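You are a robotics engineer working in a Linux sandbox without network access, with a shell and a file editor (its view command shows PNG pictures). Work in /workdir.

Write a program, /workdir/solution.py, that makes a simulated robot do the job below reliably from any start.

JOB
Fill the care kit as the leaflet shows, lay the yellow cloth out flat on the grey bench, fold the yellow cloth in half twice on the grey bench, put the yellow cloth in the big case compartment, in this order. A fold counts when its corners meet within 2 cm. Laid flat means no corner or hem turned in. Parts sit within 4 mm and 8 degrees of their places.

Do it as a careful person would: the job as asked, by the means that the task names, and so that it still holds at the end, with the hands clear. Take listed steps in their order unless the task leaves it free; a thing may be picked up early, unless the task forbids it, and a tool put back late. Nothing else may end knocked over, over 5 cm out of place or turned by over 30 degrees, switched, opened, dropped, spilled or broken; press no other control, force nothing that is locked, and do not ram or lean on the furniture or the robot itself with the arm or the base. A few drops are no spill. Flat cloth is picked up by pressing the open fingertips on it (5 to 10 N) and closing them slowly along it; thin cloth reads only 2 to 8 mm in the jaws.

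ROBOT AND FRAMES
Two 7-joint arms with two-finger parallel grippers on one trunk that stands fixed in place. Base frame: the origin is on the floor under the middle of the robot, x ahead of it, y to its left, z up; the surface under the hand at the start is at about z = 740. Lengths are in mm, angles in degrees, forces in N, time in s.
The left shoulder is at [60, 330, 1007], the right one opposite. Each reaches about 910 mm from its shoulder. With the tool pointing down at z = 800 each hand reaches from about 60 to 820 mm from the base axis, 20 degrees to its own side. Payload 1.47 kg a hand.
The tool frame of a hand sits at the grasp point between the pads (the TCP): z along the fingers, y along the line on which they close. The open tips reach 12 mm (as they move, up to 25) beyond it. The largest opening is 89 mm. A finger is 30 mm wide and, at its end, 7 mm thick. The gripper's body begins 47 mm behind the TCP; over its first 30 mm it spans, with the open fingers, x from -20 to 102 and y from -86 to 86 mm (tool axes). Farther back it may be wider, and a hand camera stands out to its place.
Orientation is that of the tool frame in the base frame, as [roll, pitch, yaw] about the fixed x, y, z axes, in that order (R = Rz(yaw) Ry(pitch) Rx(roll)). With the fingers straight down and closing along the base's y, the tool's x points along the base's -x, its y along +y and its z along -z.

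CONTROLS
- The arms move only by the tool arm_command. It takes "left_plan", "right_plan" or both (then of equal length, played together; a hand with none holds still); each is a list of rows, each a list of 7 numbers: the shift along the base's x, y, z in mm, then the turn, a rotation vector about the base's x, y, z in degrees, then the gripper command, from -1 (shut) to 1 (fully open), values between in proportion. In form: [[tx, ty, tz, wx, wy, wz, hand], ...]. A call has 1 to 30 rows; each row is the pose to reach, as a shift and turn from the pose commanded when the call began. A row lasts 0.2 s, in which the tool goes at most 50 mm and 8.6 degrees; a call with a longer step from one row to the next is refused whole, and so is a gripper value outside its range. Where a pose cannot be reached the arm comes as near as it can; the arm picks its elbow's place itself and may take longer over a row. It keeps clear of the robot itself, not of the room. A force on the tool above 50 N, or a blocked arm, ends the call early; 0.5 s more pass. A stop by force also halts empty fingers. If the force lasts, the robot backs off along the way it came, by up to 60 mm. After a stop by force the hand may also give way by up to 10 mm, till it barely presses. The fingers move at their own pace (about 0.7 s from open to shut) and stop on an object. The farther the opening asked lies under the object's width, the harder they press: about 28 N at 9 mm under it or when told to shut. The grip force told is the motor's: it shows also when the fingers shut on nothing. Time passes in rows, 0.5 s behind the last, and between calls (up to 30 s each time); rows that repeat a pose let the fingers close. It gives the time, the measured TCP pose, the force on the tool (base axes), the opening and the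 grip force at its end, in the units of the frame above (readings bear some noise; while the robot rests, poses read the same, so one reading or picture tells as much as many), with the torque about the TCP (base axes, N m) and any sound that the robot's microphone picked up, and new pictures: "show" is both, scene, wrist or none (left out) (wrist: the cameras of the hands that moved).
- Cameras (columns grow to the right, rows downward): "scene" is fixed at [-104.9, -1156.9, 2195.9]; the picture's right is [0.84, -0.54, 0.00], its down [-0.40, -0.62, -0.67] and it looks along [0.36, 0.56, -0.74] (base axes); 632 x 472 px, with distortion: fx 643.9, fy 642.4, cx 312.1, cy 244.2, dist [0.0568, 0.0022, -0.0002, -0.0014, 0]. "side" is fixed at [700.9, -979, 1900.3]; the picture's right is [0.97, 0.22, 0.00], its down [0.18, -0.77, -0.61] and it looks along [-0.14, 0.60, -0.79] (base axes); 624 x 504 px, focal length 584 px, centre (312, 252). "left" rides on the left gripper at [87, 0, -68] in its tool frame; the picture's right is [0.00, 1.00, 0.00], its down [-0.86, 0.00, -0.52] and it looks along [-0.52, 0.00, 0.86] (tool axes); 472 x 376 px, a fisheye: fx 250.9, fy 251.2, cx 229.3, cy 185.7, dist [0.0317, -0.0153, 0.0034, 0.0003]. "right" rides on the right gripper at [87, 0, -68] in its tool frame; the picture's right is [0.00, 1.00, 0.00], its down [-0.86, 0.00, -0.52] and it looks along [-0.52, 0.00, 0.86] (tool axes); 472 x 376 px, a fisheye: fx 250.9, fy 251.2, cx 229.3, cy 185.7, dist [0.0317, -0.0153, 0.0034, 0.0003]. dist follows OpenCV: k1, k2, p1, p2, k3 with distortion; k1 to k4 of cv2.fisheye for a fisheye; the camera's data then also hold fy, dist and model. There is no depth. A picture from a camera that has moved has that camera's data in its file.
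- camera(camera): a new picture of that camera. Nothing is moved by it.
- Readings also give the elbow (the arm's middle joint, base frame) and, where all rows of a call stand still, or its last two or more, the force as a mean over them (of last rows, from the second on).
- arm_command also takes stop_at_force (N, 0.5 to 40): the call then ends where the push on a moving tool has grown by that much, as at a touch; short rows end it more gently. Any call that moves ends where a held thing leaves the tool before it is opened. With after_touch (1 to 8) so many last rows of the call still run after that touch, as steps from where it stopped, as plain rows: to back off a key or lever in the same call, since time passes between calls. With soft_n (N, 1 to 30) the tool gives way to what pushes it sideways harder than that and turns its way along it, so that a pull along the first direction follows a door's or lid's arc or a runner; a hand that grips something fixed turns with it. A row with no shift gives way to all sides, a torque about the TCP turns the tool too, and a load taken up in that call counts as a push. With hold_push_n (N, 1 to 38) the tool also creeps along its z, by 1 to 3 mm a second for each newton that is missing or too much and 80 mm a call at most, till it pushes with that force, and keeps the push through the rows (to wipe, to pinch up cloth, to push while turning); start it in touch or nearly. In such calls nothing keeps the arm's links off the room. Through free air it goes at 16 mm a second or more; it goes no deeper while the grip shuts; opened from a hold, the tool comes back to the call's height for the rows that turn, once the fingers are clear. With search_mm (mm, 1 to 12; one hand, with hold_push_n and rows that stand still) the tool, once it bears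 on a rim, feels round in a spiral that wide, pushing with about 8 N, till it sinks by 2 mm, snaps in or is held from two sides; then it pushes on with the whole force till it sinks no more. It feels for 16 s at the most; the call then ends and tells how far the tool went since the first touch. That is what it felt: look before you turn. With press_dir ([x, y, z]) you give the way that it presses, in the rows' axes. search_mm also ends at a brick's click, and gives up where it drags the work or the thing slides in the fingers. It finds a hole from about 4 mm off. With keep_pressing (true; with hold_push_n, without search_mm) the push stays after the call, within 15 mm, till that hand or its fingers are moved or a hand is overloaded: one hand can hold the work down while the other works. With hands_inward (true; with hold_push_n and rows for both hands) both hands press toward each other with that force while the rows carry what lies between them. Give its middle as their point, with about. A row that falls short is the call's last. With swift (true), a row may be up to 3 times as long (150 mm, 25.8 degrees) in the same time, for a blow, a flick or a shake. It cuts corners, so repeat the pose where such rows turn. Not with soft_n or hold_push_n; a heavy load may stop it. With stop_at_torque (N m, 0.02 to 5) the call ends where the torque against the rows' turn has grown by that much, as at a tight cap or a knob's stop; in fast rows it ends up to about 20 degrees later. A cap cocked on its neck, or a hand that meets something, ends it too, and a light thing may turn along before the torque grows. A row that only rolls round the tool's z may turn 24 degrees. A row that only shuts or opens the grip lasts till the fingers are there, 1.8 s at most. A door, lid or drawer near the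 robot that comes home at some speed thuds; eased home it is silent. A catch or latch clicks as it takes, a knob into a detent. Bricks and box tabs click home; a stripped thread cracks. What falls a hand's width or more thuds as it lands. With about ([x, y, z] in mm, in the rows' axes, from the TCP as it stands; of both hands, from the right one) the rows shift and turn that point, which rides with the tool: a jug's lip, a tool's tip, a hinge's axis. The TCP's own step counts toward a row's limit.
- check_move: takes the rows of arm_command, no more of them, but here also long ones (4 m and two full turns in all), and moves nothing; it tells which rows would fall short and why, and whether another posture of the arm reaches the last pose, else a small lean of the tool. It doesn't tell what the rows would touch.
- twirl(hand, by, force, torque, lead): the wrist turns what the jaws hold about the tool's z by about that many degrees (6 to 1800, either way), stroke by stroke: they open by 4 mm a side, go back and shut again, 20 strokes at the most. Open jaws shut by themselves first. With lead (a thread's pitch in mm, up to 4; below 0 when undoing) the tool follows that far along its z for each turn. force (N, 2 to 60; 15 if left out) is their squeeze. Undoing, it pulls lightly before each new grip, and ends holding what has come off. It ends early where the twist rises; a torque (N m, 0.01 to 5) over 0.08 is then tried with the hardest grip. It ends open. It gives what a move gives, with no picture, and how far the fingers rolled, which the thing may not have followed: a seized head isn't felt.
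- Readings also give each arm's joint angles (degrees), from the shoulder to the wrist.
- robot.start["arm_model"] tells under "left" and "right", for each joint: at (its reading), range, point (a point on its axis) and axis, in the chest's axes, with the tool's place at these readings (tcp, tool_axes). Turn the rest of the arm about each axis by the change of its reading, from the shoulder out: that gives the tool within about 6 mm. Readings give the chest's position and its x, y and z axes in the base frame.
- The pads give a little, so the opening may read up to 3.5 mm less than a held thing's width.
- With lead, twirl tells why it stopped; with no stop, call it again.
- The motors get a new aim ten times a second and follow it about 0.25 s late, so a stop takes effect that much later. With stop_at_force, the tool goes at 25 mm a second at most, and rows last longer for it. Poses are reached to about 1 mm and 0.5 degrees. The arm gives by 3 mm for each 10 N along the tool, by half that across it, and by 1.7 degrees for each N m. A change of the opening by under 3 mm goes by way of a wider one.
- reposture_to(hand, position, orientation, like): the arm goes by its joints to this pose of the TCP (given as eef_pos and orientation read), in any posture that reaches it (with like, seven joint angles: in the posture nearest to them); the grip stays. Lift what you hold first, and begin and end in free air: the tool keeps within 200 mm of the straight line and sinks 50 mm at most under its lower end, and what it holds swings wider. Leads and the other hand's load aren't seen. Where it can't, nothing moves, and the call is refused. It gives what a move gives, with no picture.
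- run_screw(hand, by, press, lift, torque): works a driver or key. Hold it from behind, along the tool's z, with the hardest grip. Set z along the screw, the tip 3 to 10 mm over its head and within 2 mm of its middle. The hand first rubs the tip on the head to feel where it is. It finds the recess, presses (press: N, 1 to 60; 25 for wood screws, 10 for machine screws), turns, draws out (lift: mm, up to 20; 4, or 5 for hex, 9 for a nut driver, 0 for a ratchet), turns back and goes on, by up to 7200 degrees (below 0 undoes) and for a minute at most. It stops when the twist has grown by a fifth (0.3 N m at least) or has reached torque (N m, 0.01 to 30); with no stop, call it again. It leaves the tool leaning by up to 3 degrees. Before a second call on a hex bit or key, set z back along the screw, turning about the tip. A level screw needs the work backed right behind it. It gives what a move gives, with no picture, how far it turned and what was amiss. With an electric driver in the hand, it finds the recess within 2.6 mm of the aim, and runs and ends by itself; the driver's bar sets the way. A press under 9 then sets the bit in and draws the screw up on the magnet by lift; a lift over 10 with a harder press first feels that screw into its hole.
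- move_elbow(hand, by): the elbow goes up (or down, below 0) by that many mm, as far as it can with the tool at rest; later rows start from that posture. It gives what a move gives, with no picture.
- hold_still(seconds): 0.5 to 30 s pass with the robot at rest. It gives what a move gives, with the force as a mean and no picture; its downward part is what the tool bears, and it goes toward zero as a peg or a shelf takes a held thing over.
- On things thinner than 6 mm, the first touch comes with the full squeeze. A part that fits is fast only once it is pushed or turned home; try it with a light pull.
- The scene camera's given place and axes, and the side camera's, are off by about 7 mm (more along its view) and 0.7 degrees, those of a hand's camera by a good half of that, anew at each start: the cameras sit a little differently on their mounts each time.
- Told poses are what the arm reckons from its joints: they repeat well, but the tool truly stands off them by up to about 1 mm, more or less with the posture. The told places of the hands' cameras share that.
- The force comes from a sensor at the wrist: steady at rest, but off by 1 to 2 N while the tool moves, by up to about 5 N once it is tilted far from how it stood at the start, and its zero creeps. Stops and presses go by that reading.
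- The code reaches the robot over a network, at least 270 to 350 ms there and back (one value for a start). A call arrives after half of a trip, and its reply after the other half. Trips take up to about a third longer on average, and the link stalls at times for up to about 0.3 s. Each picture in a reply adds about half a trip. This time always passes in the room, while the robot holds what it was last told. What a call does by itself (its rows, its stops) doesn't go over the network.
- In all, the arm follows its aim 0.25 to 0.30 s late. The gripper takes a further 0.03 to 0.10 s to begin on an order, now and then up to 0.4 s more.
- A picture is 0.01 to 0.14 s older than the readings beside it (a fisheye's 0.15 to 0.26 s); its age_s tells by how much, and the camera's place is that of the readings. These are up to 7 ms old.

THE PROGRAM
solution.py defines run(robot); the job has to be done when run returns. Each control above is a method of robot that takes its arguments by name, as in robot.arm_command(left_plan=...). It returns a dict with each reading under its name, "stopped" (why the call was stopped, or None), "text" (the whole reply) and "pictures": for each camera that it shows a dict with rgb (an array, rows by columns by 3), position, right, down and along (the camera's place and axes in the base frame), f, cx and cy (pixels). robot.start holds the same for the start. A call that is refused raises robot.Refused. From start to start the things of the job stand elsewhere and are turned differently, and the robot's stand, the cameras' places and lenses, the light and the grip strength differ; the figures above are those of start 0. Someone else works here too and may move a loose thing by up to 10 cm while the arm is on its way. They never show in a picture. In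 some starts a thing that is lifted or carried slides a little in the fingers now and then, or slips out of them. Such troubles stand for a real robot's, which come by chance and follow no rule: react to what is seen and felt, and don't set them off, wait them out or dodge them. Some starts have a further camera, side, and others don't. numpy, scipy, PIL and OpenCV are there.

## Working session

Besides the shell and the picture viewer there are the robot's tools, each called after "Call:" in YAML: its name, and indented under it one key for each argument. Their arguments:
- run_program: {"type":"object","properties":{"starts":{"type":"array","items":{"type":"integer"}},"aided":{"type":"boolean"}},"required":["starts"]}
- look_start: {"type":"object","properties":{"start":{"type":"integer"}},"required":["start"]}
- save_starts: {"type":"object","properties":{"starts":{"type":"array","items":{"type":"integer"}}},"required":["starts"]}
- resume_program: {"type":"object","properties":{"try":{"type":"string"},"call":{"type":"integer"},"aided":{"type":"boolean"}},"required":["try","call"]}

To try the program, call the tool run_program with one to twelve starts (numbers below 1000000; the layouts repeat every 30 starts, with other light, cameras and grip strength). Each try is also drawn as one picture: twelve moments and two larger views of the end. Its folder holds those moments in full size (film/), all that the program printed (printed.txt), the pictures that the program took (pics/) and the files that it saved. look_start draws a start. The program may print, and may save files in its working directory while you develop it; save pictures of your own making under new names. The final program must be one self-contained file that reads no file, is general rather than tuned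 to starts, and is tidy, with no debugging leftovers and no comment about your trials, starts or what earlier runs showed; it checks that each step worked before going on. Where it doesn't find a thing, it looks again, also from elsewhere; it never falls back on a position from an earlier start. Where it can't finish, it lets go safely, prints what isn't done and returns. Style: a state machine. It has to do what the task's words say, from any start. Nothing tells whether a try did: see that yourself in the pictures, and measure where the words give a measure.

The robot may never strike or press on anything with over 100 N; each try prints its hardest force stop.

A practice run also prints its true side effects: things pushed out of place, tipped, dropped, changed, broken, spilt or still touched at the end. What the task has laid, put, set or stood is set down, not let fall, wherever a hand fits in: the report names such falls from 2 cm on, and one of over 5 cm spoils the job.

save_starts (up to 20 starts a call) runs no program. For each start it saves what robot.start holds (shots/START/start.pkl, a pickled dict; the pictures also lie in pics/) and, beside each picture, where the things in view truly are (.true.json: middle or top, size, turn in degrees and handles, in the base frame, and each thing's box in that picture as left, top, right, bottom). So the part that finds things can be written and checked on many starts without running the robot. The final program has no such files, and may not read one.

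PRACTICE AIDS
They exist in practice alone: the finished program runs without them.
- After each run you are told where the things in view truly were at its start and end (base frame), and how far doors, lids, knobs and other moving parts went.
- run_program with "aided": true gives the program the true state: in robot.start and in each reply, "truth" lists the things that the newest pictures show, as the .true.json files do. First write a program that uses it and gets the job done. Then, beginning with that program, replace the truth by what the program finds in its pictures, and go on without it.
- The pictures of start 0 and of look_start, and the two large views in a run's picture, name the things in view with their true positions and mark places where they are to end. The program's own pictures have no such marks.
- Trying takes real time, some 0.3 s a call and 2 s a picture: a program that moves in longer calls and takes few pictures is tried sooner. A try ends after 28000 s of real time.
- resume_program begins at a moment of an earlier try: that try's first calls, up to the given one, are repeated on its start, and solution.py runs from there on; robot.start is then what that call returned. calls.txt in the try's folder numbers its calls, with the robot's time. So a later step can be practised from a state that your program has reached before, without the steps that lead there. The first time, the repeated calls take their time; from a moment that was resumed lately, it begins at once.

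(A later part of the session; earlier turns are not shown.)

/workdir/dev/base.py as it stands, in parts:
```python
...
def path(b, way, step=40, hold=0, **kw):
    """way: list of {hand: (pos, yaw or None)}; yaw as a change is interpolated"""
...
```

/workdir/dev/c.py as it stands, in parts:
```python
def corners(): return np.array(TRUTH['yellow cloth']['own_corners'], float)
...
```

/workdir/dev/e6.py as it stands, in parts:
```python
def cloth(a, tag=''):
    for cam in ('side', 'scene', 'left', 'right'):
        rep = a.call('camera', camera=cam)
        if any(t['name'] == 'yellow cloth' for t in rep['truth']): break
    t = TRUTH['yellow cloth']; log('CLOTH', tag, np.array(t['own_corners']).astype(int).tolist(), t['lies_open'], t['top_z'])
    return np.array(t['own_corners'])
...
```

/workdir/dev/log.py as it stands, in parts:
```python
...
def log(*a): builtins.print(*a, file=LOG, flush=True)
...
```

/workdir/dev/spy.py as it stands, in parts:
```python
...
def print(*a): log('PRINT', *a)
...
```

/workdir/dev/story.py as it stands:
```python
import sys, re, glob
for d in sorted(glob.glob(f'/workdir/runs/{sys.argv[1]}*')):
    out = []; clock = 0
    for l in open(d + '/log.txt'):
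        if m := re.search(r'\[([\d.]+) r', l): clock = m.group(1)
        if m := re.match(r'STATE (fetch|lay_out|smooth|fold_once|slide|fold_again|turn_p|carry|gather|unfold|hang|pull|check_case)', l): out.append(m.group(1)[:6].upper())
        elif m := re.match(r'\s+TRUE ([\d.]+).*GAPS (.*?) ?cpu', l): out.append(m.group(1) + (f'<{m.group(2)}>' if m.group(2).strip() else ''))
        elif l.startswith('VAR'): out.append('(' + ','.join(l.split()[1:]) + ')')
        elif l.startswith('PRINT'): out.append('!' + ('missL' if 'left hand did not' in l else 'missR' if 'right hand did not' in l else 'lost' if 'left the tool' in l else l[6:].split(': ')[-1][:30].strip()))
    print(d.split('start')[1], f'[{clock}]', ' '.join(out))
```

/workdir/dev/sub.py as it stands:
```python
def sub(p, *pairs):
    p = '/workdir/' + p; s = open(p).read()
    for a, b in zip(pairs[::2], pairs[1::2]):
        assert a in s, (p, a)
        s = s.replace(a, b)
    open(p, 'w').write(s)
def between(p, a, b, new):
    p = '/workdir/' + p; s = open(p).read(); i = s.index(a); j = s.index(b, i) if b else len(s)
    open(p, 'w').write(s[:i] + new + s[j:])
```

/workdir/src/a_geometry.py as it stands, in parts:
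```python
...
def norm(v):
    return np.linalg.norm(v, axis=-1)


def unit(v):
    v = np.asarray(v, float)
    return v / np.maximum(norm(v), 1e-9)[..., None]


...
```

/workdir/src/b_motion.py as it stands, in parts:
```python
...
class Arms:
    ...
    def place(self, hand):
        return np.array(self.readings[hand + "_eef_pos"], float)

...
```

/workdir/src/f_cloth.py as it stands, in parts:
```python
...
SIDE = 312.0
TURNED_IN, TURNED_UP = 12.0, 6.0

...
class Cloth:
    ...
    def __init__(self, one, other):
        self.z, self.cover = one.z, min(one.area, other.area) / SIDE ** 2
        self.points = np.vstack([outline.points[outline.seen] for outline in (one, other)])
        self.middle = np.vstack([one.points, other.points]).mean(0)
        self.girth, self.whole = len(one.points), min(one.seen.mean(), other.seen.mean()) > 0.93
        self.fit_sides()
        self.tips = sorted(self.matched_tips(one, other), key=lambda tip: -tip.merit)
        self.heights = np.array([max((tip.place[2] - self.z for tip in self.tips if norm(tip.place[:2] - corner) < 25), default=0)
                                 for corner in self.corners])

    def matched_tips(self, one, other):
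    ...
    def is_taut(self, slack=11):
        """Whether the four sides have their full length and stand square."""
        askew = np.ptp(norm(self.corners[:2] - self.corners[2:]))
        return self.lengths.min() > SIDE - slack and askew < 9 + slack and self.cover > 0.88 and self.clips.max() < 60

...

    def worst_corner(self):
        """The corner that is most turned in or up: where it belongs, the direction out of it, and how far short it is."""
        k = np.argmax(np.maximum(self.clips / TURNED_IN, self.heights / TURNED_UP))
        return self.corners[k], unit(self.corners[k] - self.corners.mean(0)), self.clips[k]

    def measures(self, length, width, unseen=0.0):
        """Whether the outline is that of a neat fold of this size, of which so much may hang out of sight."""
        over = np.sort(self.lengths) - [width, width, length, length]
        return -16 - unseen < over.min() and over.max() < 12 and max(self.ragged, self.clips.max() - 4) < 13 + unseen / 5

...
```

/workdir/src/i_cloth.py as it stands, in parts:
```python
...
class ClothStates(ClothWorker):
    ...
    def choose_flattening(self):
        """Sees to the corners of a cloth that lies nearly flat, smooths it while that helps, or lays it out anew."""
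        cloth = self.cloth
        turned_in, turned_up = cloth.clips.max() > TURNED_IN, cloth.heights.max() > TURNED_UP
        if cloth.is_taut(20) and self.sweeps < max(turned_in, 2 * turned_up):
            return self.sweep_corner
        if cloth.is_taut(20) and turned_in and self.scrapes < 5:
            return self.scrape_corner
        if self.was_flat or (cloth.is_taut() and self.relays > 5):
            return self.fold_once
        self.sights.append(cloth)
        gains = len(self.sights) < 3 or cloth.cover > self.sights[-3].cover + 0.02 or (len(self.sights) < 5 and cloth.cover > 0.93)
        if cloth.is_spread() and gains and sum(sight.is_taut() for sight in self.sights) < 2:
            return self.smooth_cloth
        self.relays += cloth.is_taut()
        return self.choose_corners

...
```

```bash
cd /workdir; cut -c1-260 runs/049_start4/log.txt; cat dev/shots.py; cat dev/t14.py
```

```text
STATE get_ready
STATE choose_zone
STATE judge_cloth
  #1 [239.4 r3] arm_com   L [490.2, 43.9, 1086.4] y-90 j7 130 w88.8 F[0.2, -0.1, 0.1] 
  #2 [None r2] camera left shot0 
  #3 [242.4 r4] arm_com   L [340.1, 44.1, 1086.9] y-90 j7 138 w88.8 F[0.1, -0.1, 0.2] 
  #4 [None r3] camera left shot1 
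  #5 [247.6 r7] repostu   R [400.1, -308.8, 999.6] y89 j7 95 w49.9 F[-0.2, 0.1, 0.0] 
   > see_cloth f0 cover 0.96 whole True len [313, 297, 305, 308] rag 5.5 clip 14.1 quad [[277, 225], [288, -88], [585, -84], [585, 221]] h [0, 0, 13, 0] tips (280,224,742):0.91 (287,-83,742):0.85 (585,-81,755):0.65 (567,222,742):0.34 (587,201,742):0.28
        TRUE 0.96 z755 [[589, -81, 749], [571, 209, 740], [275, 228, 741], [282, -84, 741]] GAPS  cpu0.1
STATE choose_step
STATE choose_flattening
STATE sweep_corner
  #6 [253.3 r9] arm_com   L [498.2, -30.8, 895.2] y108 j7 -25 w0.0 F[-0.2, 0.1, -0.1] 
  #7 [256.5 r6] arm_com   L [560.3, -59.8, 821.2] y45 j7 -85 w0.0 F[0.1, 0.0, 0.0] 
  #8 [261.4 r12] arm_com   L [606.0, -105.4, 810.1] y44 j7 -88 w0.0 F[0.1, -0.2, 0.0] 
STATE judge_cloth
  #9 [266.8 r8] arm_com   L [524.5, 0.8, 1008.4] y-153 j7 65 w88.8 F[0.2, -0.3, -0.1] 
  #10 [270.0 r5] arm_com   L [493.3, 41.4, 1087.2] y-90 j7 126 w88.8 F[0.0, -0.1, 0.2] 
  #11 [None r2] camera left shot2 
  #12 [273.1 r5] arm_com   L [343.2, 42.5, 1086.4] y-90 j7 140 w88.8 F[0.1, 0.0, 0.5] 
  #13 [None r2] camera left shot3 
   > see_cloth f0 cover 0.96 whole True len [312, 299, 306, 308] rag 3.0 clip 13.4 quad [[277, 225], [288, -87], [586, -85], [584, 221]] h [0, 0, 6, 0] tips (280,223,742):0.88 (287,-83,742):0.82 (587,-83,748):0.61 (566,222,742):0.36 (587,201,742):0.30
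        TRUE 0.96 z752 [[587, -87, 741], [571, 209, 740], [275, 228, 741], [282, -84, 741]] GAPS  cpu0.1
STATE choose_step
STATE choose_flattening
STATE sweep_corner
  #14 [279.1 r10] arm_com   L [541.6, 177.0, 821.5] y136 j7 -32 w0.0 F[0.0, -0.2, 0.2] 
  #15 [284.7 r14] arm_com   L [605.5, 242.3, 810.0] y135 j7 -42 w0.0 F[0.0, 0.0, 0.0] 
STATE judge_cloth
  #16 [290.1 r10] arm_com   L [492.6, 41.7, 1086.4] y-90 j7 123 w88.8 F[0.1, -0.1, 0.3] 
  #17 [None r2] camera left shot4 
  #18 [293.0 r4] arm_com   L [343.2, 42.2, 1086.9] y-90 j7 142 w88.8 F[-0.1, 0.0, 0.1] 
  #19 [None r2] camera left shot5 
   > see_cloth f0 cover 0.96 whole True len [313, 299, 306, 308] rag 2.9 clip 13.1 quad [[277, 225], [288, -87], [586, -85], [585, 221]] h [0, 0, 2, 0] tips (280,224,742):0.86 (287,-83,742):0.83 (588,-87,744):0.67 (587,201,742):0.34 (567,223,742):0.31
        TRUE 0.96 z752 [[587, -87, 741], [572, 209, 740], [275, 228, 741], [282, -84, 741]] GAPS  cpu0.1
STATE choose_step
STATE choose_flattening
STATE scrape_corner
  #20 [298.9 r8] arm_com   L [535.2, 170.4, 844.1] y136 j7 -36 w40.3 F[-0.2, 0.0, -0.1] 
  #21 [300.1 r2] arm_com   L [534.8, 170.8, 789.0] y136 j7 -41 w40.3 F[0.1, 0.1, 0.1] 
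  #22 [301.3 r4] arm_com   L [534.2, 169.8, 767.1] y135 j7 -42 w40.3 F[0.1, -0.2, 0.2] 
  #23 [305.2 r17] arm_com   L [536.0, 169.6, 766.2] y135 j7 -43 w1.9 F[-0.2, -0.5, 6.9] 
  #24 [306.4 r7] arm_com   L [534.2, 170.1, 785.2] y135 j7 -41 w1.9 F[-0.2, -0.2, 0.1] 
   > pinch [('left', [535.0, 170.0], 1.9)] cpu0.0
  #25 [310.6 r25] arm_com   L [439.9, 524.4, 837.8] y-180 j7 -34 w1.9 F[0.0, -0.1, -0.1] 
  #26 [316.9 r32] arm_com   L [440.3, 413.1, 771.3] y180 j7 -30 w1.9 F[-0.1, 0.2, 0.5] 
  #27 [324.9 r40] arm_com   L [440.4, 412.9, 764.8] y180 j7 -32 w49.9 F[-0.9, -0.1, 3.7] 
  #28 [326.5 r7] arm_com   L [440.6, 412.5, 802.7] y180 j7 -19 w49.6 F[-0.2, 0.0, -0.2] 
STATE judge_cloth
  #29 [330.8 r7] arm_com   L [375.4, 238.8, 1087.2] y-90 j7 119 w88.8 F[-0.1, 0.1, 0.2] 
  #30 [None r2] camera left shot6 
  #31 [333.9 r5] arm_com   L [526.1, 239.3, 1086.4] y-90 j7 107 w88.8 F[0.1, 0.2, 0.1] 
  #32 [None r2] camera left shot7 
  #33 [336.6 r3] arm_com   L [508.5, 337.2, 1086.4] y-90 j7 98 w88.8 F[-0.1, 0.0, 0.3] 
  #34 [None r2] camera left shot8 
  #35 [339.7 r4] arm_com   L [358.5, 337.4, 1086.8] y-90 j7 107 w88.8 F[0.0, 0.1, 0.2] 
  #36 [None r2] camera left shot9 
   > see_cloth f0 cover 0.62 whole True len [324, 321, 267, 212] rag 49.3 clip 48.2 quad [[221, 413], [455, 189], [671, 427], [414, 499]] h [0, 0, 0, 0] tips (242,418,742):0.88 (453,196,742):0.78 (438,458,742):0.70 (658,422,742):0.61 (368,438,745):0.09
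        TRUE 0.64 z773 [[657, 423, 741], [436, 460, 741], [235, 420, 741], [449, 193, 741]] GAPS  cpu0.1
STATE choose_step
STATE choose_flattening
STATE choose_corners
STATE finish
CPU 1.430512648
exec(open('/workdir/dev/env.py').read())
S = pickle.load(open(f'/workdir/runs/{sys.argv[1]}/shots.pkl','rb'))
ims=[]
for k in eval(sys.argv[2]):
    im=np.ascontiguousarray(S[k]['pic']['rgb'][:,:,::-1]); im=cv2.resize(im,(472,376)); cv2.putText(im,f"{k} {S[k]['name']}",(4,16),0,0.6,(255,255,255),2); ims.append(im)
grid(ims,int(sys.argv[3]) if len(sys.argv)>3 else 3)
exec(open('/workdir/dev/steps.py').read().split("if __name__")[0])
ims=[]
for a in sys.argv[1:]:
    run,ns=a.split(':'); R=steps(run)
    for n in map(int,ns.split(',')):
        r=R[n]; c=np.array(r['truth']['own_corners'],float)
        ims.append(pic(r,190,240))
        for k in range(4):
            v=r['views'][int(c[k,0]<c[:,0].mean())^int(r['views'][0].pose().place[0]<r['views'][1].pose().place[0])]
            m=c[k,:2]+10*unit(c[:,:2].mean(0)-c[k,:2]); g=np.mgrid[-40:40:240j,-40:40:240j]
            im=np.clip(sample(v.rgb,v.project(np.stack([m[0]-g[0],m[1]-g[1],0*g[0]+742],-1)))*1.0,0,255).astype(np.uint8)[:,:,::-1].copy()
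            p=v.on_level(v.project(c[k]),742); cv2.circle(im,(int((40-(p[1]-m[1]))*3),int((40-(p[0]-m[0]))*3)),3,(0,0,255),-1)
            cv2.putText(im,f'c{k} z{c[k,2]:.0f}',(3,12),0,0.45,(255,255,255),1); ims.append(im)
grid(ims,5)
```

```bash
cd /workdir; python3 dev/shots.py 049_start4 "[0,2,4,7,8,9]"
```

```text
(no output)
```

View /workdir/v/a.png

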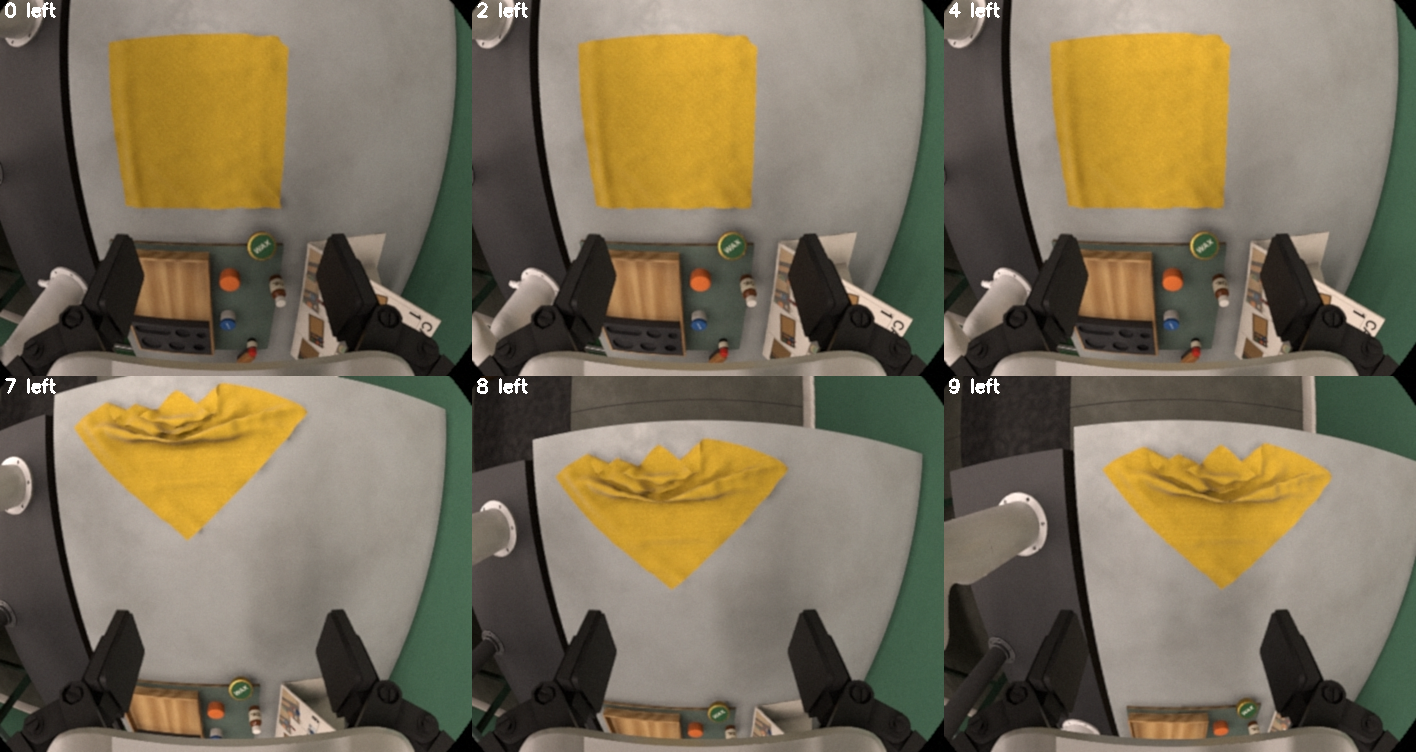

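```bash
cd /workdir; python3 dev/story.py 048 | cut -c1-900
```

```text
32 [780.3] !lost 0.28 FETCH 0.57<01:53> LAY_OU 0.97 SMOOTH 1.0 FOLD_O 0.5<03:7 12:29> SLIDE 0.48<03:5 12:30> SLIDE FOLD_A 0.27<03:6 12:7 01:7 23:3 02:7 13:8> TURN_P 0.26<03:6 12:8 01:7 23:9 02:11 13:7> TURN_P CARRY !the left hand fell short 0.16<03:17 12:6 01:10 23:31 02:15 13:25> 0.16<03:17 12:6 01:10 23:31 02:15 13:25> 0.16<03:17 12:6 01:10 23:31 02:15 13:25> 0.16<03:17 12:6 01:10 23:31 02:15 13:25> 0.16<03:17 12:6 01:10 23:31 02:15 13:25> 0.16<03:17 12:6 01:10 23:31 02:15 13:25> 0.16<03:17 12:6 01:10 23:31 02:15 13:25> 0.16<03:17 12:6 01:10 23:31 02:15 13:25> 0.16<03:17 12:6 01:10 23:31 02:15 13:25> 0.16<03:17 12:6 01:10 23:31 02:15 13:25> 0.16<03:17 12:6 01:10 23:31 02:15 13:25> 0.16<03:17 12:6 01:10 23:31 02:15 13:25> 0.16<03:17 12:6 01:10 23:31 02:15 13:25> 0.16<03:17 12:6 01:10 23:31 02:15 13:25> 0.16<03:17 12:6 01:10 23:31 02:15 13:25> 0.16<03:17 12:6 01:10 23:31 02:15 13:25> 0.1
33 [737.1] !lost 0.25 FETCH 0.57 LAY_OU 0.67 LAY_OU 0.97 SMOOTH 0.97 SMOOTH 0.99 FOLD_O 0.53<03:9 12:23> SLIDE 0.49<03:10 12:12> SLIDE FOLD_A 0.26<03:7 12:33 01:22 23:28 02:21 13:21> TURN_P 0.25<03:9 12:31 01:21 23:30 02:21 13:19> TURN_P 0.25<03:9 12:31 01:14 23:35 02:26 13:14> TURN_P CARRY CHECK_ 0.25<03:7 12:17 01:1 23:22 02:16 13:6> !The job is done.
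35 [1049.3] 0.27 FETCH 0.36 LAY_OU 0.77 LAY_OU 0.96 SMOOTH 1.0 FOLD_O 0.5<01:5 23:6> SLIDE 0.48<01:4 23:6> SLIDE FOLD_A 0.29<12:18 23:6 13:15> LAY_OU 0.64 LAY_OU 0.69 LAY_OU 0.87 SMOOTH 0.9 SMOOTH 0.93 SMOOTH 0.93 SMOOTH 0.92 LAY_OU 0.87 LAY_OU 0.98 SMOOTH 0.97 SMOOTH 0.99 FOLD_O 0.51<01:3 23:1> SLIDE 0.48<01:3 23:2> SLIDE FOLD_A 0.25<03:5 12:5 01:3 23:5 02:3 13:8> TURN_P 0.25<03:8 12:5 01:3 23:7 02:3 13:11> TURN_P CARRY !CRASH Traceback (most recent c
36 [1049.2] 0.24 LAY_OU 0.39 LAY_OU 0.4 LAY_OU 0.64 LAY_OU 0.98 SMOOTH 0.99 LAY_OU 0.96 SMOOTH 0.98 SMOOTH 0.97 SMOOTH 0.98 SMOOTH 0.96 LAY_OU 0.98 SMOOTH 0.99 SMOOTH 1.0 LAY_OU 0.99 SMOOTH 0.99 LAY_OU 1.0 SMOOTH 1.0 LAY_OU 1.0 SMOOTH 1.0 LAY_OU 0.98 SMOOTH 1.0 LAY_OU 1.0 SMOOTH !CRASH Traceback (most recent c
38 [1016.0] 0.26 FETCH !missL 0.27 FETCH 0.57 LAY_OU 0.98 SMOOTH 1.0 FOLD_O 0.51<03:4 12:5> SLIDE 0.47<03:4 12:8> SLIDE FOLD_A 0.29<03:3 23:11 02:12> LAY_OU 0.62 LAY_OU 0.67 LAY_OU !the right hand fell short 0.31 LAY_OU 0.91 LAY_OU 1.0 FOLD_O 0.49<03:4 12:8> SLIDE 0.48<03:5 12:8> SLIDE FOLD_A 0.3<03:7 12:2> LAY_OU !the left hand fell short !the left hand fell short !the left hand fell short !the left hand fell short !the left hand fell short !the left hand fell short !the left hand fell short !the left hand fell short !laying the cloth out flat, fol
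40 [1049.8] !lost 0.22<13:19> FETCH 0.26 LAY_OU 0.43<13:5> LAY_OU 0.39<13:35> GATHER FETCH !missL 0.39<13:39> LAY_OU 0.88 SMOOTH 0.88 SMOOTH 0.95 SMOOTH 0.97 SMOOTH 0.99 FOLD_O 0.49<01:6 23:6> SLIDE 0.48<01:5 23:7> SLIDE FOLD_A 0.26<03:17 12:4 01:5 23:15 02:7 13:14> TURN_P 0.25<03:25 12:5 01:10 23:16 02:14 13:17> TURN_P 0.25<03:35 12:7 01:10 23:24 02:16 13:26> TURN_P CARRY CHECK_ 0.09<03:44 12:16 01:24 23:24 02:34 13:35> 0.17<03:32 12:8 01:30 23:21 02:37 13:21> 0.17<03:32 12:8 01:30 23:21 02:37 13:21> FETCH 0.16<03:21 12:8 01:20 23:22 02:27 13:22> FETCH 0.16<03:16 12:5 01:7 23:25 02:12 13:21> FETCH 0.16<03:18 12:19 01:3 23:19 02:22 13:16> FETCH 0.22<12:57 01:8 23:18> FETCH 0.22<12:56 01:6 23:18> FETCH 0.22<12:59 01:12 23:15> LAY_OU !CRASH Traceback (most recent c
43 [714.1] 0.21 LAY_OU 0.36<13:47> FETCH 0.36<13:53> LAY_OU 0.67 LAY_OU 0.98 SMOOTH 0.99 FOLD_O 0.51<03:6 12:9> SLIDE 0.49<03:9 12:8> SLIDE FOLD_A 0.26<03:13 12:8 01:12 23:12 02:7 13:15> TURN_P 0.26<03:13 12:7 01:17 23:18 02:17 13:18> TURN_P CARRY CHECK_ 0.26<03:3 12:9 01:13 23:9 02:11 13:11> !The job is done.
44 [628.4] 0.24<13:40> FETCH 0.24<13:35> LAY_OU 0.54 LAY_OU 0.98 SMOOTH 0.99 SMOOTH 0.99 FOLD_O 0.52<03:5 12:6> SLIDE 0.49<03:21 12:7> SLIDE FOLD_A 0.26<03:11 12:5 01:10 23:5 02:8 13:5> TURN_P 0.24<03:20 12:6 01:23 23:3 02:19 13:5> TURN_P CARRY CHECK_ 0.26<03:8 12:2 01:8 23:1 02:7 13:3> !The job is done.
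47 [1045.5] 0.25<13:35> FETCH 0.65 LAY_OU 0.95 SMOOTH 0.99 FOLD_O 0.53<03:8 12:7> SLIDE 0.48<03:7 12:6> SLIDE FOLD_A 0.29<03:3 12:16 23:52 02:50> LAY_OU 0.46<03:45> LAY_OU 0.46 LAY_OU 0.46 LAY_OU 0.63<03:7> LAY_OU 0.95 SMOOTH 0.98 SMOOTH 0.99 LAY_OU 1.0 SMOOTH 1.0 LAY_OU 1.0 SMOOTH 1.0 LAY_OU 1.0 SMOOTH 1.0 LAY_OU !CRASH Traceback (most recent c
48 [1047.3] !the fingers did not close on t !the paint bottle is no longer 0.23<13:38> LAY_OU 0.36 LAY_OU 0.64 LAY_OU 0.53 LAY_OU 0.68 LAY_OU 0.95 SMOOTH 0.96 SMOOTH 0.97 LAY_OU 0.97 SMOOTH 0.93 SMOOTH 0.93 LAY_OU 0.96 SMOOTH 0.94 SMOOTH 0.93 LAY_OU 0.95 SMOOTH 0.96 SMOOTH 0.94 SMOOTH 0.95 SMOOTH !CRASH Traceback (most recent c
53 [569.0] !lost !lost !no grip fits the saddle brush !no grip fits the saddle brush !no grip fits the saddle brush !no grip fits the saddle brush !no grip fits the saddle brush !no grip fits the saddle brush !no grip fits the saddle brush !no grip fits the saddle brush !seating the saddle brush, seat
58 [1046.9] !the wax tin is no longer where 0.25<13:54> LAY_OU 0.25<03:55> 0.21<12:56> 0.19 0.2 0.21<13:53> FETCH 0.19<13:49> FETCH 0.26 LAY_OU 0.53 LAY_OU !the left hand fell short 0.53 LAY_OU 0.89 SMOOTH 0.13 !missR 0.14 !missR 0.14 !missR 0.14 !missR 0.14 !missR 0.13 !missR 0.13 !CRASH Traceback (most recent c
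```

```bash
cd /workdir; python3 - <<'E'
import re,glob
for f in sorted(glob.glob('runs/04[5-8]_start*/log.txt')):
    out=[];last=''
    for l in open(f):
        m=re.match(r'STATE (lay_out|smooth_cloth|fetch_corner|fold_once)',l)
        if m: last=m[1][0].upper() if m[1]!='fold_once' else 'O'; 
        m=re.search(r'see_cloth f0 cover ([\d.]+) whole \w+ len \[(.*?)\] rag ([\d.]+) clip ([\d.]+)',l)
        if m:
            L=list(map(int,m[2].split(',')))
            if float(m[1])>0.88 and min(L)>292: out.append(f"{last}{min(L)}/{float(m[4]):.0f}")
            else: out.append(last.lower())
    s=' '.join(out)
    if any(int(x)>12 for x in re.findall(r'/(\d+)',s)): print(f[5:17],s)
E
```

```text
045_start14/  f l l l s s s s s s l s s S298/26 S299/578
045_start25/  f l l s S306/25 S300/26 S299/29 S302/27 S300/29 l s s s s s s
045_start5/l  f l l l l f l l l S306/12 S303/14 S303/14 S307/13 S303/15 S302/15
046_start0/l  f l l s s l s s l s s S293/18 s
046_start8/l  f l l s l s s L304/20 S297/18 S295/16 S305/21
047_start4/l  l l L297/14 L307/14 l S293/15 S302/6
048_start35/  f l L295/5 S304/6 l l l s S293/22 s s l L299/5 S298/6 S306/5
048_start36/  l l l L303/12 S304/10 l S299/9 S298/10 S304/9 S295/7 L294/8 S305/8 S307/10 L306/15 S308/16 L301/16 S307/17 L307/14 S306/16 L306/11 S308/11 L307/14
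048_start47/  f l S310/5 l l l l l S305/17 S303/18 L306/13 S307/15 L307/15 S306/15 L306/12 S303/13
048_start48/  l l l l L300/37 S304/38 S304/36 L304/38 S299/36 S298/38 L302/37 S298/35 S296/35 L302/33 S301/34 S298/35 S300/33
```

```bash
cd /workdir; cat dev/t17.py | head -30; python3 - <<'E'
import re,glob,numpy as np
rows=[]
for f in sorted(glob.glob('runs/04[5-8]_start*/log.txt')):
    T=open(f).read()
    for m in re.finditer(r'see_cloth f0 cover ([\d.]+) whole \w+ len \[(.*?)\] rag ([\d.]+) clip ([\d.]+) quad (\[\[.*?\]\]).*\n\s+TRUE [\d.]+ z\d+ (\[\[.*?\]\])',T):
        L=eval(m[2])
        if float(m[1])>0.88 and min(L)>292:
            q=np.array(eval(m[5]),float); c=np.array(eval(m[6]),float)
            d=[];
            off=np.median([c[np.argmin(np.linalg.norm(c[:,:2]-p,axis=1)),:2]-p for p in q],0)
            for p in q:
                k=np.argmin(np.linalg.norm(c[:,:2]-p,axis=1)); u=(q.mean(0)-p); u/=np.linalg.norm(u)
                d.append(((c[k,:2]-off-p)@u,c[k,2]-741))
            w=max(d); rows.append((float(m[4]),round(w[0]),int(w[1])))
rows.sort()
print(' '.join(f'{a:.0f}:{b}^{c}' for a,b,c in rows if a<20))
E
```

```text
import re,glob,sys,numpy as np
rows=[]
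for d in sorted(glob.glob('runs/04[5-8]_start*')):
    L=open(d+'/log.txt').read().split('\n')
    for i,l in enumerate(L):
        if m:=re.search(r'> see_cloth f0 cover ([\d.]+).*clip ([\d.]+) quad (\[\[.*?\]\]) tips (.*)',l):
            t=re.search(r'(\[\[.*\]\])',L[i+1])
            if not t or float(m[1])<0.92: continue
            c=np.array(eval(t[1]),float); T=np.array([[float(x) for x in g] for g in re.findall(r'\((-?\d+),(-?\d+),(\d+)\):([\d.]+)',m[4])])
            for k in range(4):
                dd=np.linalg.norm(T[:,:2]-c[k,:2],axis=1); ok=[j for j in np.argsort(dd) if dd[j]<14 and not (T[j,3]==0.98 and T[j,2]==742)]
                rows.append((c[k,2]-741, T[ok[0],2]-741 if ok else -1, d[5:], k))
for lo,hi in ((-2,0),(1,3),(4,6),(7,9),(10,13),(14,40)):
    v=[r[1] for r in rows if lo<=r[0]<=hi]; print(lo,hi,len(v),'none',v.count(-1),sorted(int(x) for x in v if x>=0)[-45:])
2:-2^5 2:-4^0 2:-1^0 3:-2^0 3:-1^0 3:-2^0 3:-2^0 3:-1^2 3:-3^0 4:-1^2 4:2^16 4:-2^2 4:-1^0 4:2^1 4:-1^0 4:0^0 4:-2^0 4:0^0 4:1^3 4:1^8 4:1^7 4:-1^0 5:2^12 5:-2^0 5:1^4 5:0^0 5:-1^0 5:-1^0 5:0^0 5:1^1 5:-1^0 5:-1^0 5:1^0 5:2^0 5:2^0 6:-1^0 6:1^0 6:-1^2 6:0^0 6:0^0 6:2^6 6:0^0 6:0^0 6:1^1 6:2^0 6:2^15 6:0^0 6:0^1 6:3^0 6:8^0 7:-1^0 7:0^0 7:5^3 7:2^15 7:0^0 7:9^0 8:10^0 8:1^2 8:0^0 9:0^1 9:14^-1 10:2^0 10:2^2 10:16^0 10:3^0 11:14^0 11:7^0 11:12^0 12:1^0 12:19^30 12:12^0 12:16^0 13:19^-1 13:12^0 13:15^-1 14:16^-1 14:17^-1 14:14^0 14:17^0 14:13^0 14:15^0 15:14^0 15:14^0 15:20^0 15:14^0 15:19^0 15:18^-1 15:20^-1 16:20^0 16:21^0 16:18^0 16:16^0 17:19^0 17:21^0 18:15^0 18:21^0 18:26^0 20:27^0
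```

```bash
cd /workdir; python3 - <<'E'
import sys; sys.path.insert(0,'dev')
from sub import sub, between
F,I='src/f_cloth.py','src/i_cloth.py'
sub(F,'TURNED_IN, TURNED_UP = 12.0, 6.0','TURNED_IN = 10.5',
'''        self.heights = np.array([max((tip.place[2] - self.z for tip in self.tips if norm(tip.place[:2] - corner) < 25), default=0)
                                 for corner in self.corners])
''','''        self.heights = np.array([max((tip.place[2] - self.z for tip in self.tips if norm(tip.place[:2] - corner) < 25), default=0)
                                 for corner in self.corners])
''')
between(F,'''    def worst_corner(self):''','''    def measures''','''    def is_curled(self):
        return self.clips.max() > 8 or self.heights.max() > 6

    def worst_corner(self):
        """The corner that is most turned in, or else up: where it belongs, the way out of it, and how far short it is."""
        k = np.argmax(self.clips if self.clips.max() > TURNED_IN else np.maximum(self.clips - 2, self.heights))
        return self.corners[k], unit(self.corners[k] - self.corners.mean(0)), self.clips[k]

''')
sub(I,'''        turned_in, turned_up = cloth.clips.max() > TURNED_IN, cloth.heights.max() > TURNED_UP
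        if cloth.is_taut(20) and self.sweeps < max(turned_in, 2 * turned_up):
            return self.sweep_corner
        if cloth.is_taut(20) and turned_in and self.scrapes < 5:
''','''        turned_in = cloth.is_taut(20) and cloth.clips.max() > TURNED_IN
        if (turned_in and not self.sweeps) or (self.was_flat and cloth.is_curled() and self.sweeps < 3):
            return self.sweep_corner
        if turned_in and self.scrapes < 5:
''')
E
./mk clothonly; OMP_NUM_THREADS=1 python3 dev/mock3.py 0 8 | cut -c1-200; ./mk kitonly;  OMP_NUM_THREADS=1 python3 dev/mock2.py 3 23 2>&1 | cut -c1-200; cat dev/story.py
```

```text
0 [ 343. -400.] rows 2200 cpu 2 Not done: seating the wax tin, seating the round sponge, seating the oil bottle, sea fetch_ lay_ou smooth smooth zonezone [466.  2
8 [ 443. -200.] rows 2858 cpu 4 Not done: seating the wax tin, seating the round sponge, seating the oil bottle, sea fetch_ fetch_ fetch_ fetch_ fetch_ fetch_ lay_ou smooth smooth zonezone [502. 22
3 rows 1948 cpu 6 seat_part: the right hand fell short | check_kit: the right hand fell short | KIT DONE | PRINT CRASH Traceback (most recent call last):
  File "<string>", line 2185, in run
  File "<string>", line 2136, in run
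  File "<string>", line 2152, in g
  File "<string>", line 2174, in <lambda>
TypeError: unsupported format string passed to NoneType.__format__

CPU 6.604561589
 set_aside set_aside set_aside set_aside
23 rows 1243 cpu 2 KIT DONE | PRINT CRASH Traceback (most recent call last):
  File "<string>", line 2185, in run
  File "<string>", line 2136, in run
  File "<string>", line 2152, in g
  File "<string>", line 2174, in <lambda>
TypeError: unsupported format string passed to NoneType.__format__

CPU 9.099212545
 hand_over set_aside
import sys, re, glob
for d in sorted(glob.glob(f'/workdir/runs/{sys.argv[1]}*')):
    out = []; clock = 0
    for l in open(d + '/log.txt'):
        if m := re.search(r'\[([\d.]+) r', l): clock = m.group(1)
        if m := re.match(r'STATE (fetch|lay_out|smooth|fold_once|slide|fold_again|turn_p|carry|gather|unfold|hang|pull|check_case)', l): out.append(m.group(1)[:6].upper())
        elif m := re.match(r'\s+TRUE ([\d.]+).*GAPS (.*?) ?cpu', l): out.append(m.group(1) + (f'<{m.group(2)}>' if m.group(2).strip() else ''))
        elif l.startswith('VAR'): out.append('(' + ','.join(l.split()[1:]) + ')')
        elif l.startswith('PRINT'): out.append('!' + ('missL' if 'left hand did not' in l else 'missR' if 'right hand did not' in l else 'lost' if 'left the tool' in l else l[6:].split(': ')[-1][:30].strip()))
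    print(d.split('start')[1], f'[{clock}]', ' '.join(out))
```

```bash
cd /workdir; sed -i 's/(fetch|lay_out|smooth|fold_once/(fetch|lay_out|smooth|sweep|scrape|drag_p|retrieve|fold_once/' dev/story.py; ./mk whole; python3 -c "import ast;ast.parse(open('solution.py').read())"
```

```text
(no output)
```

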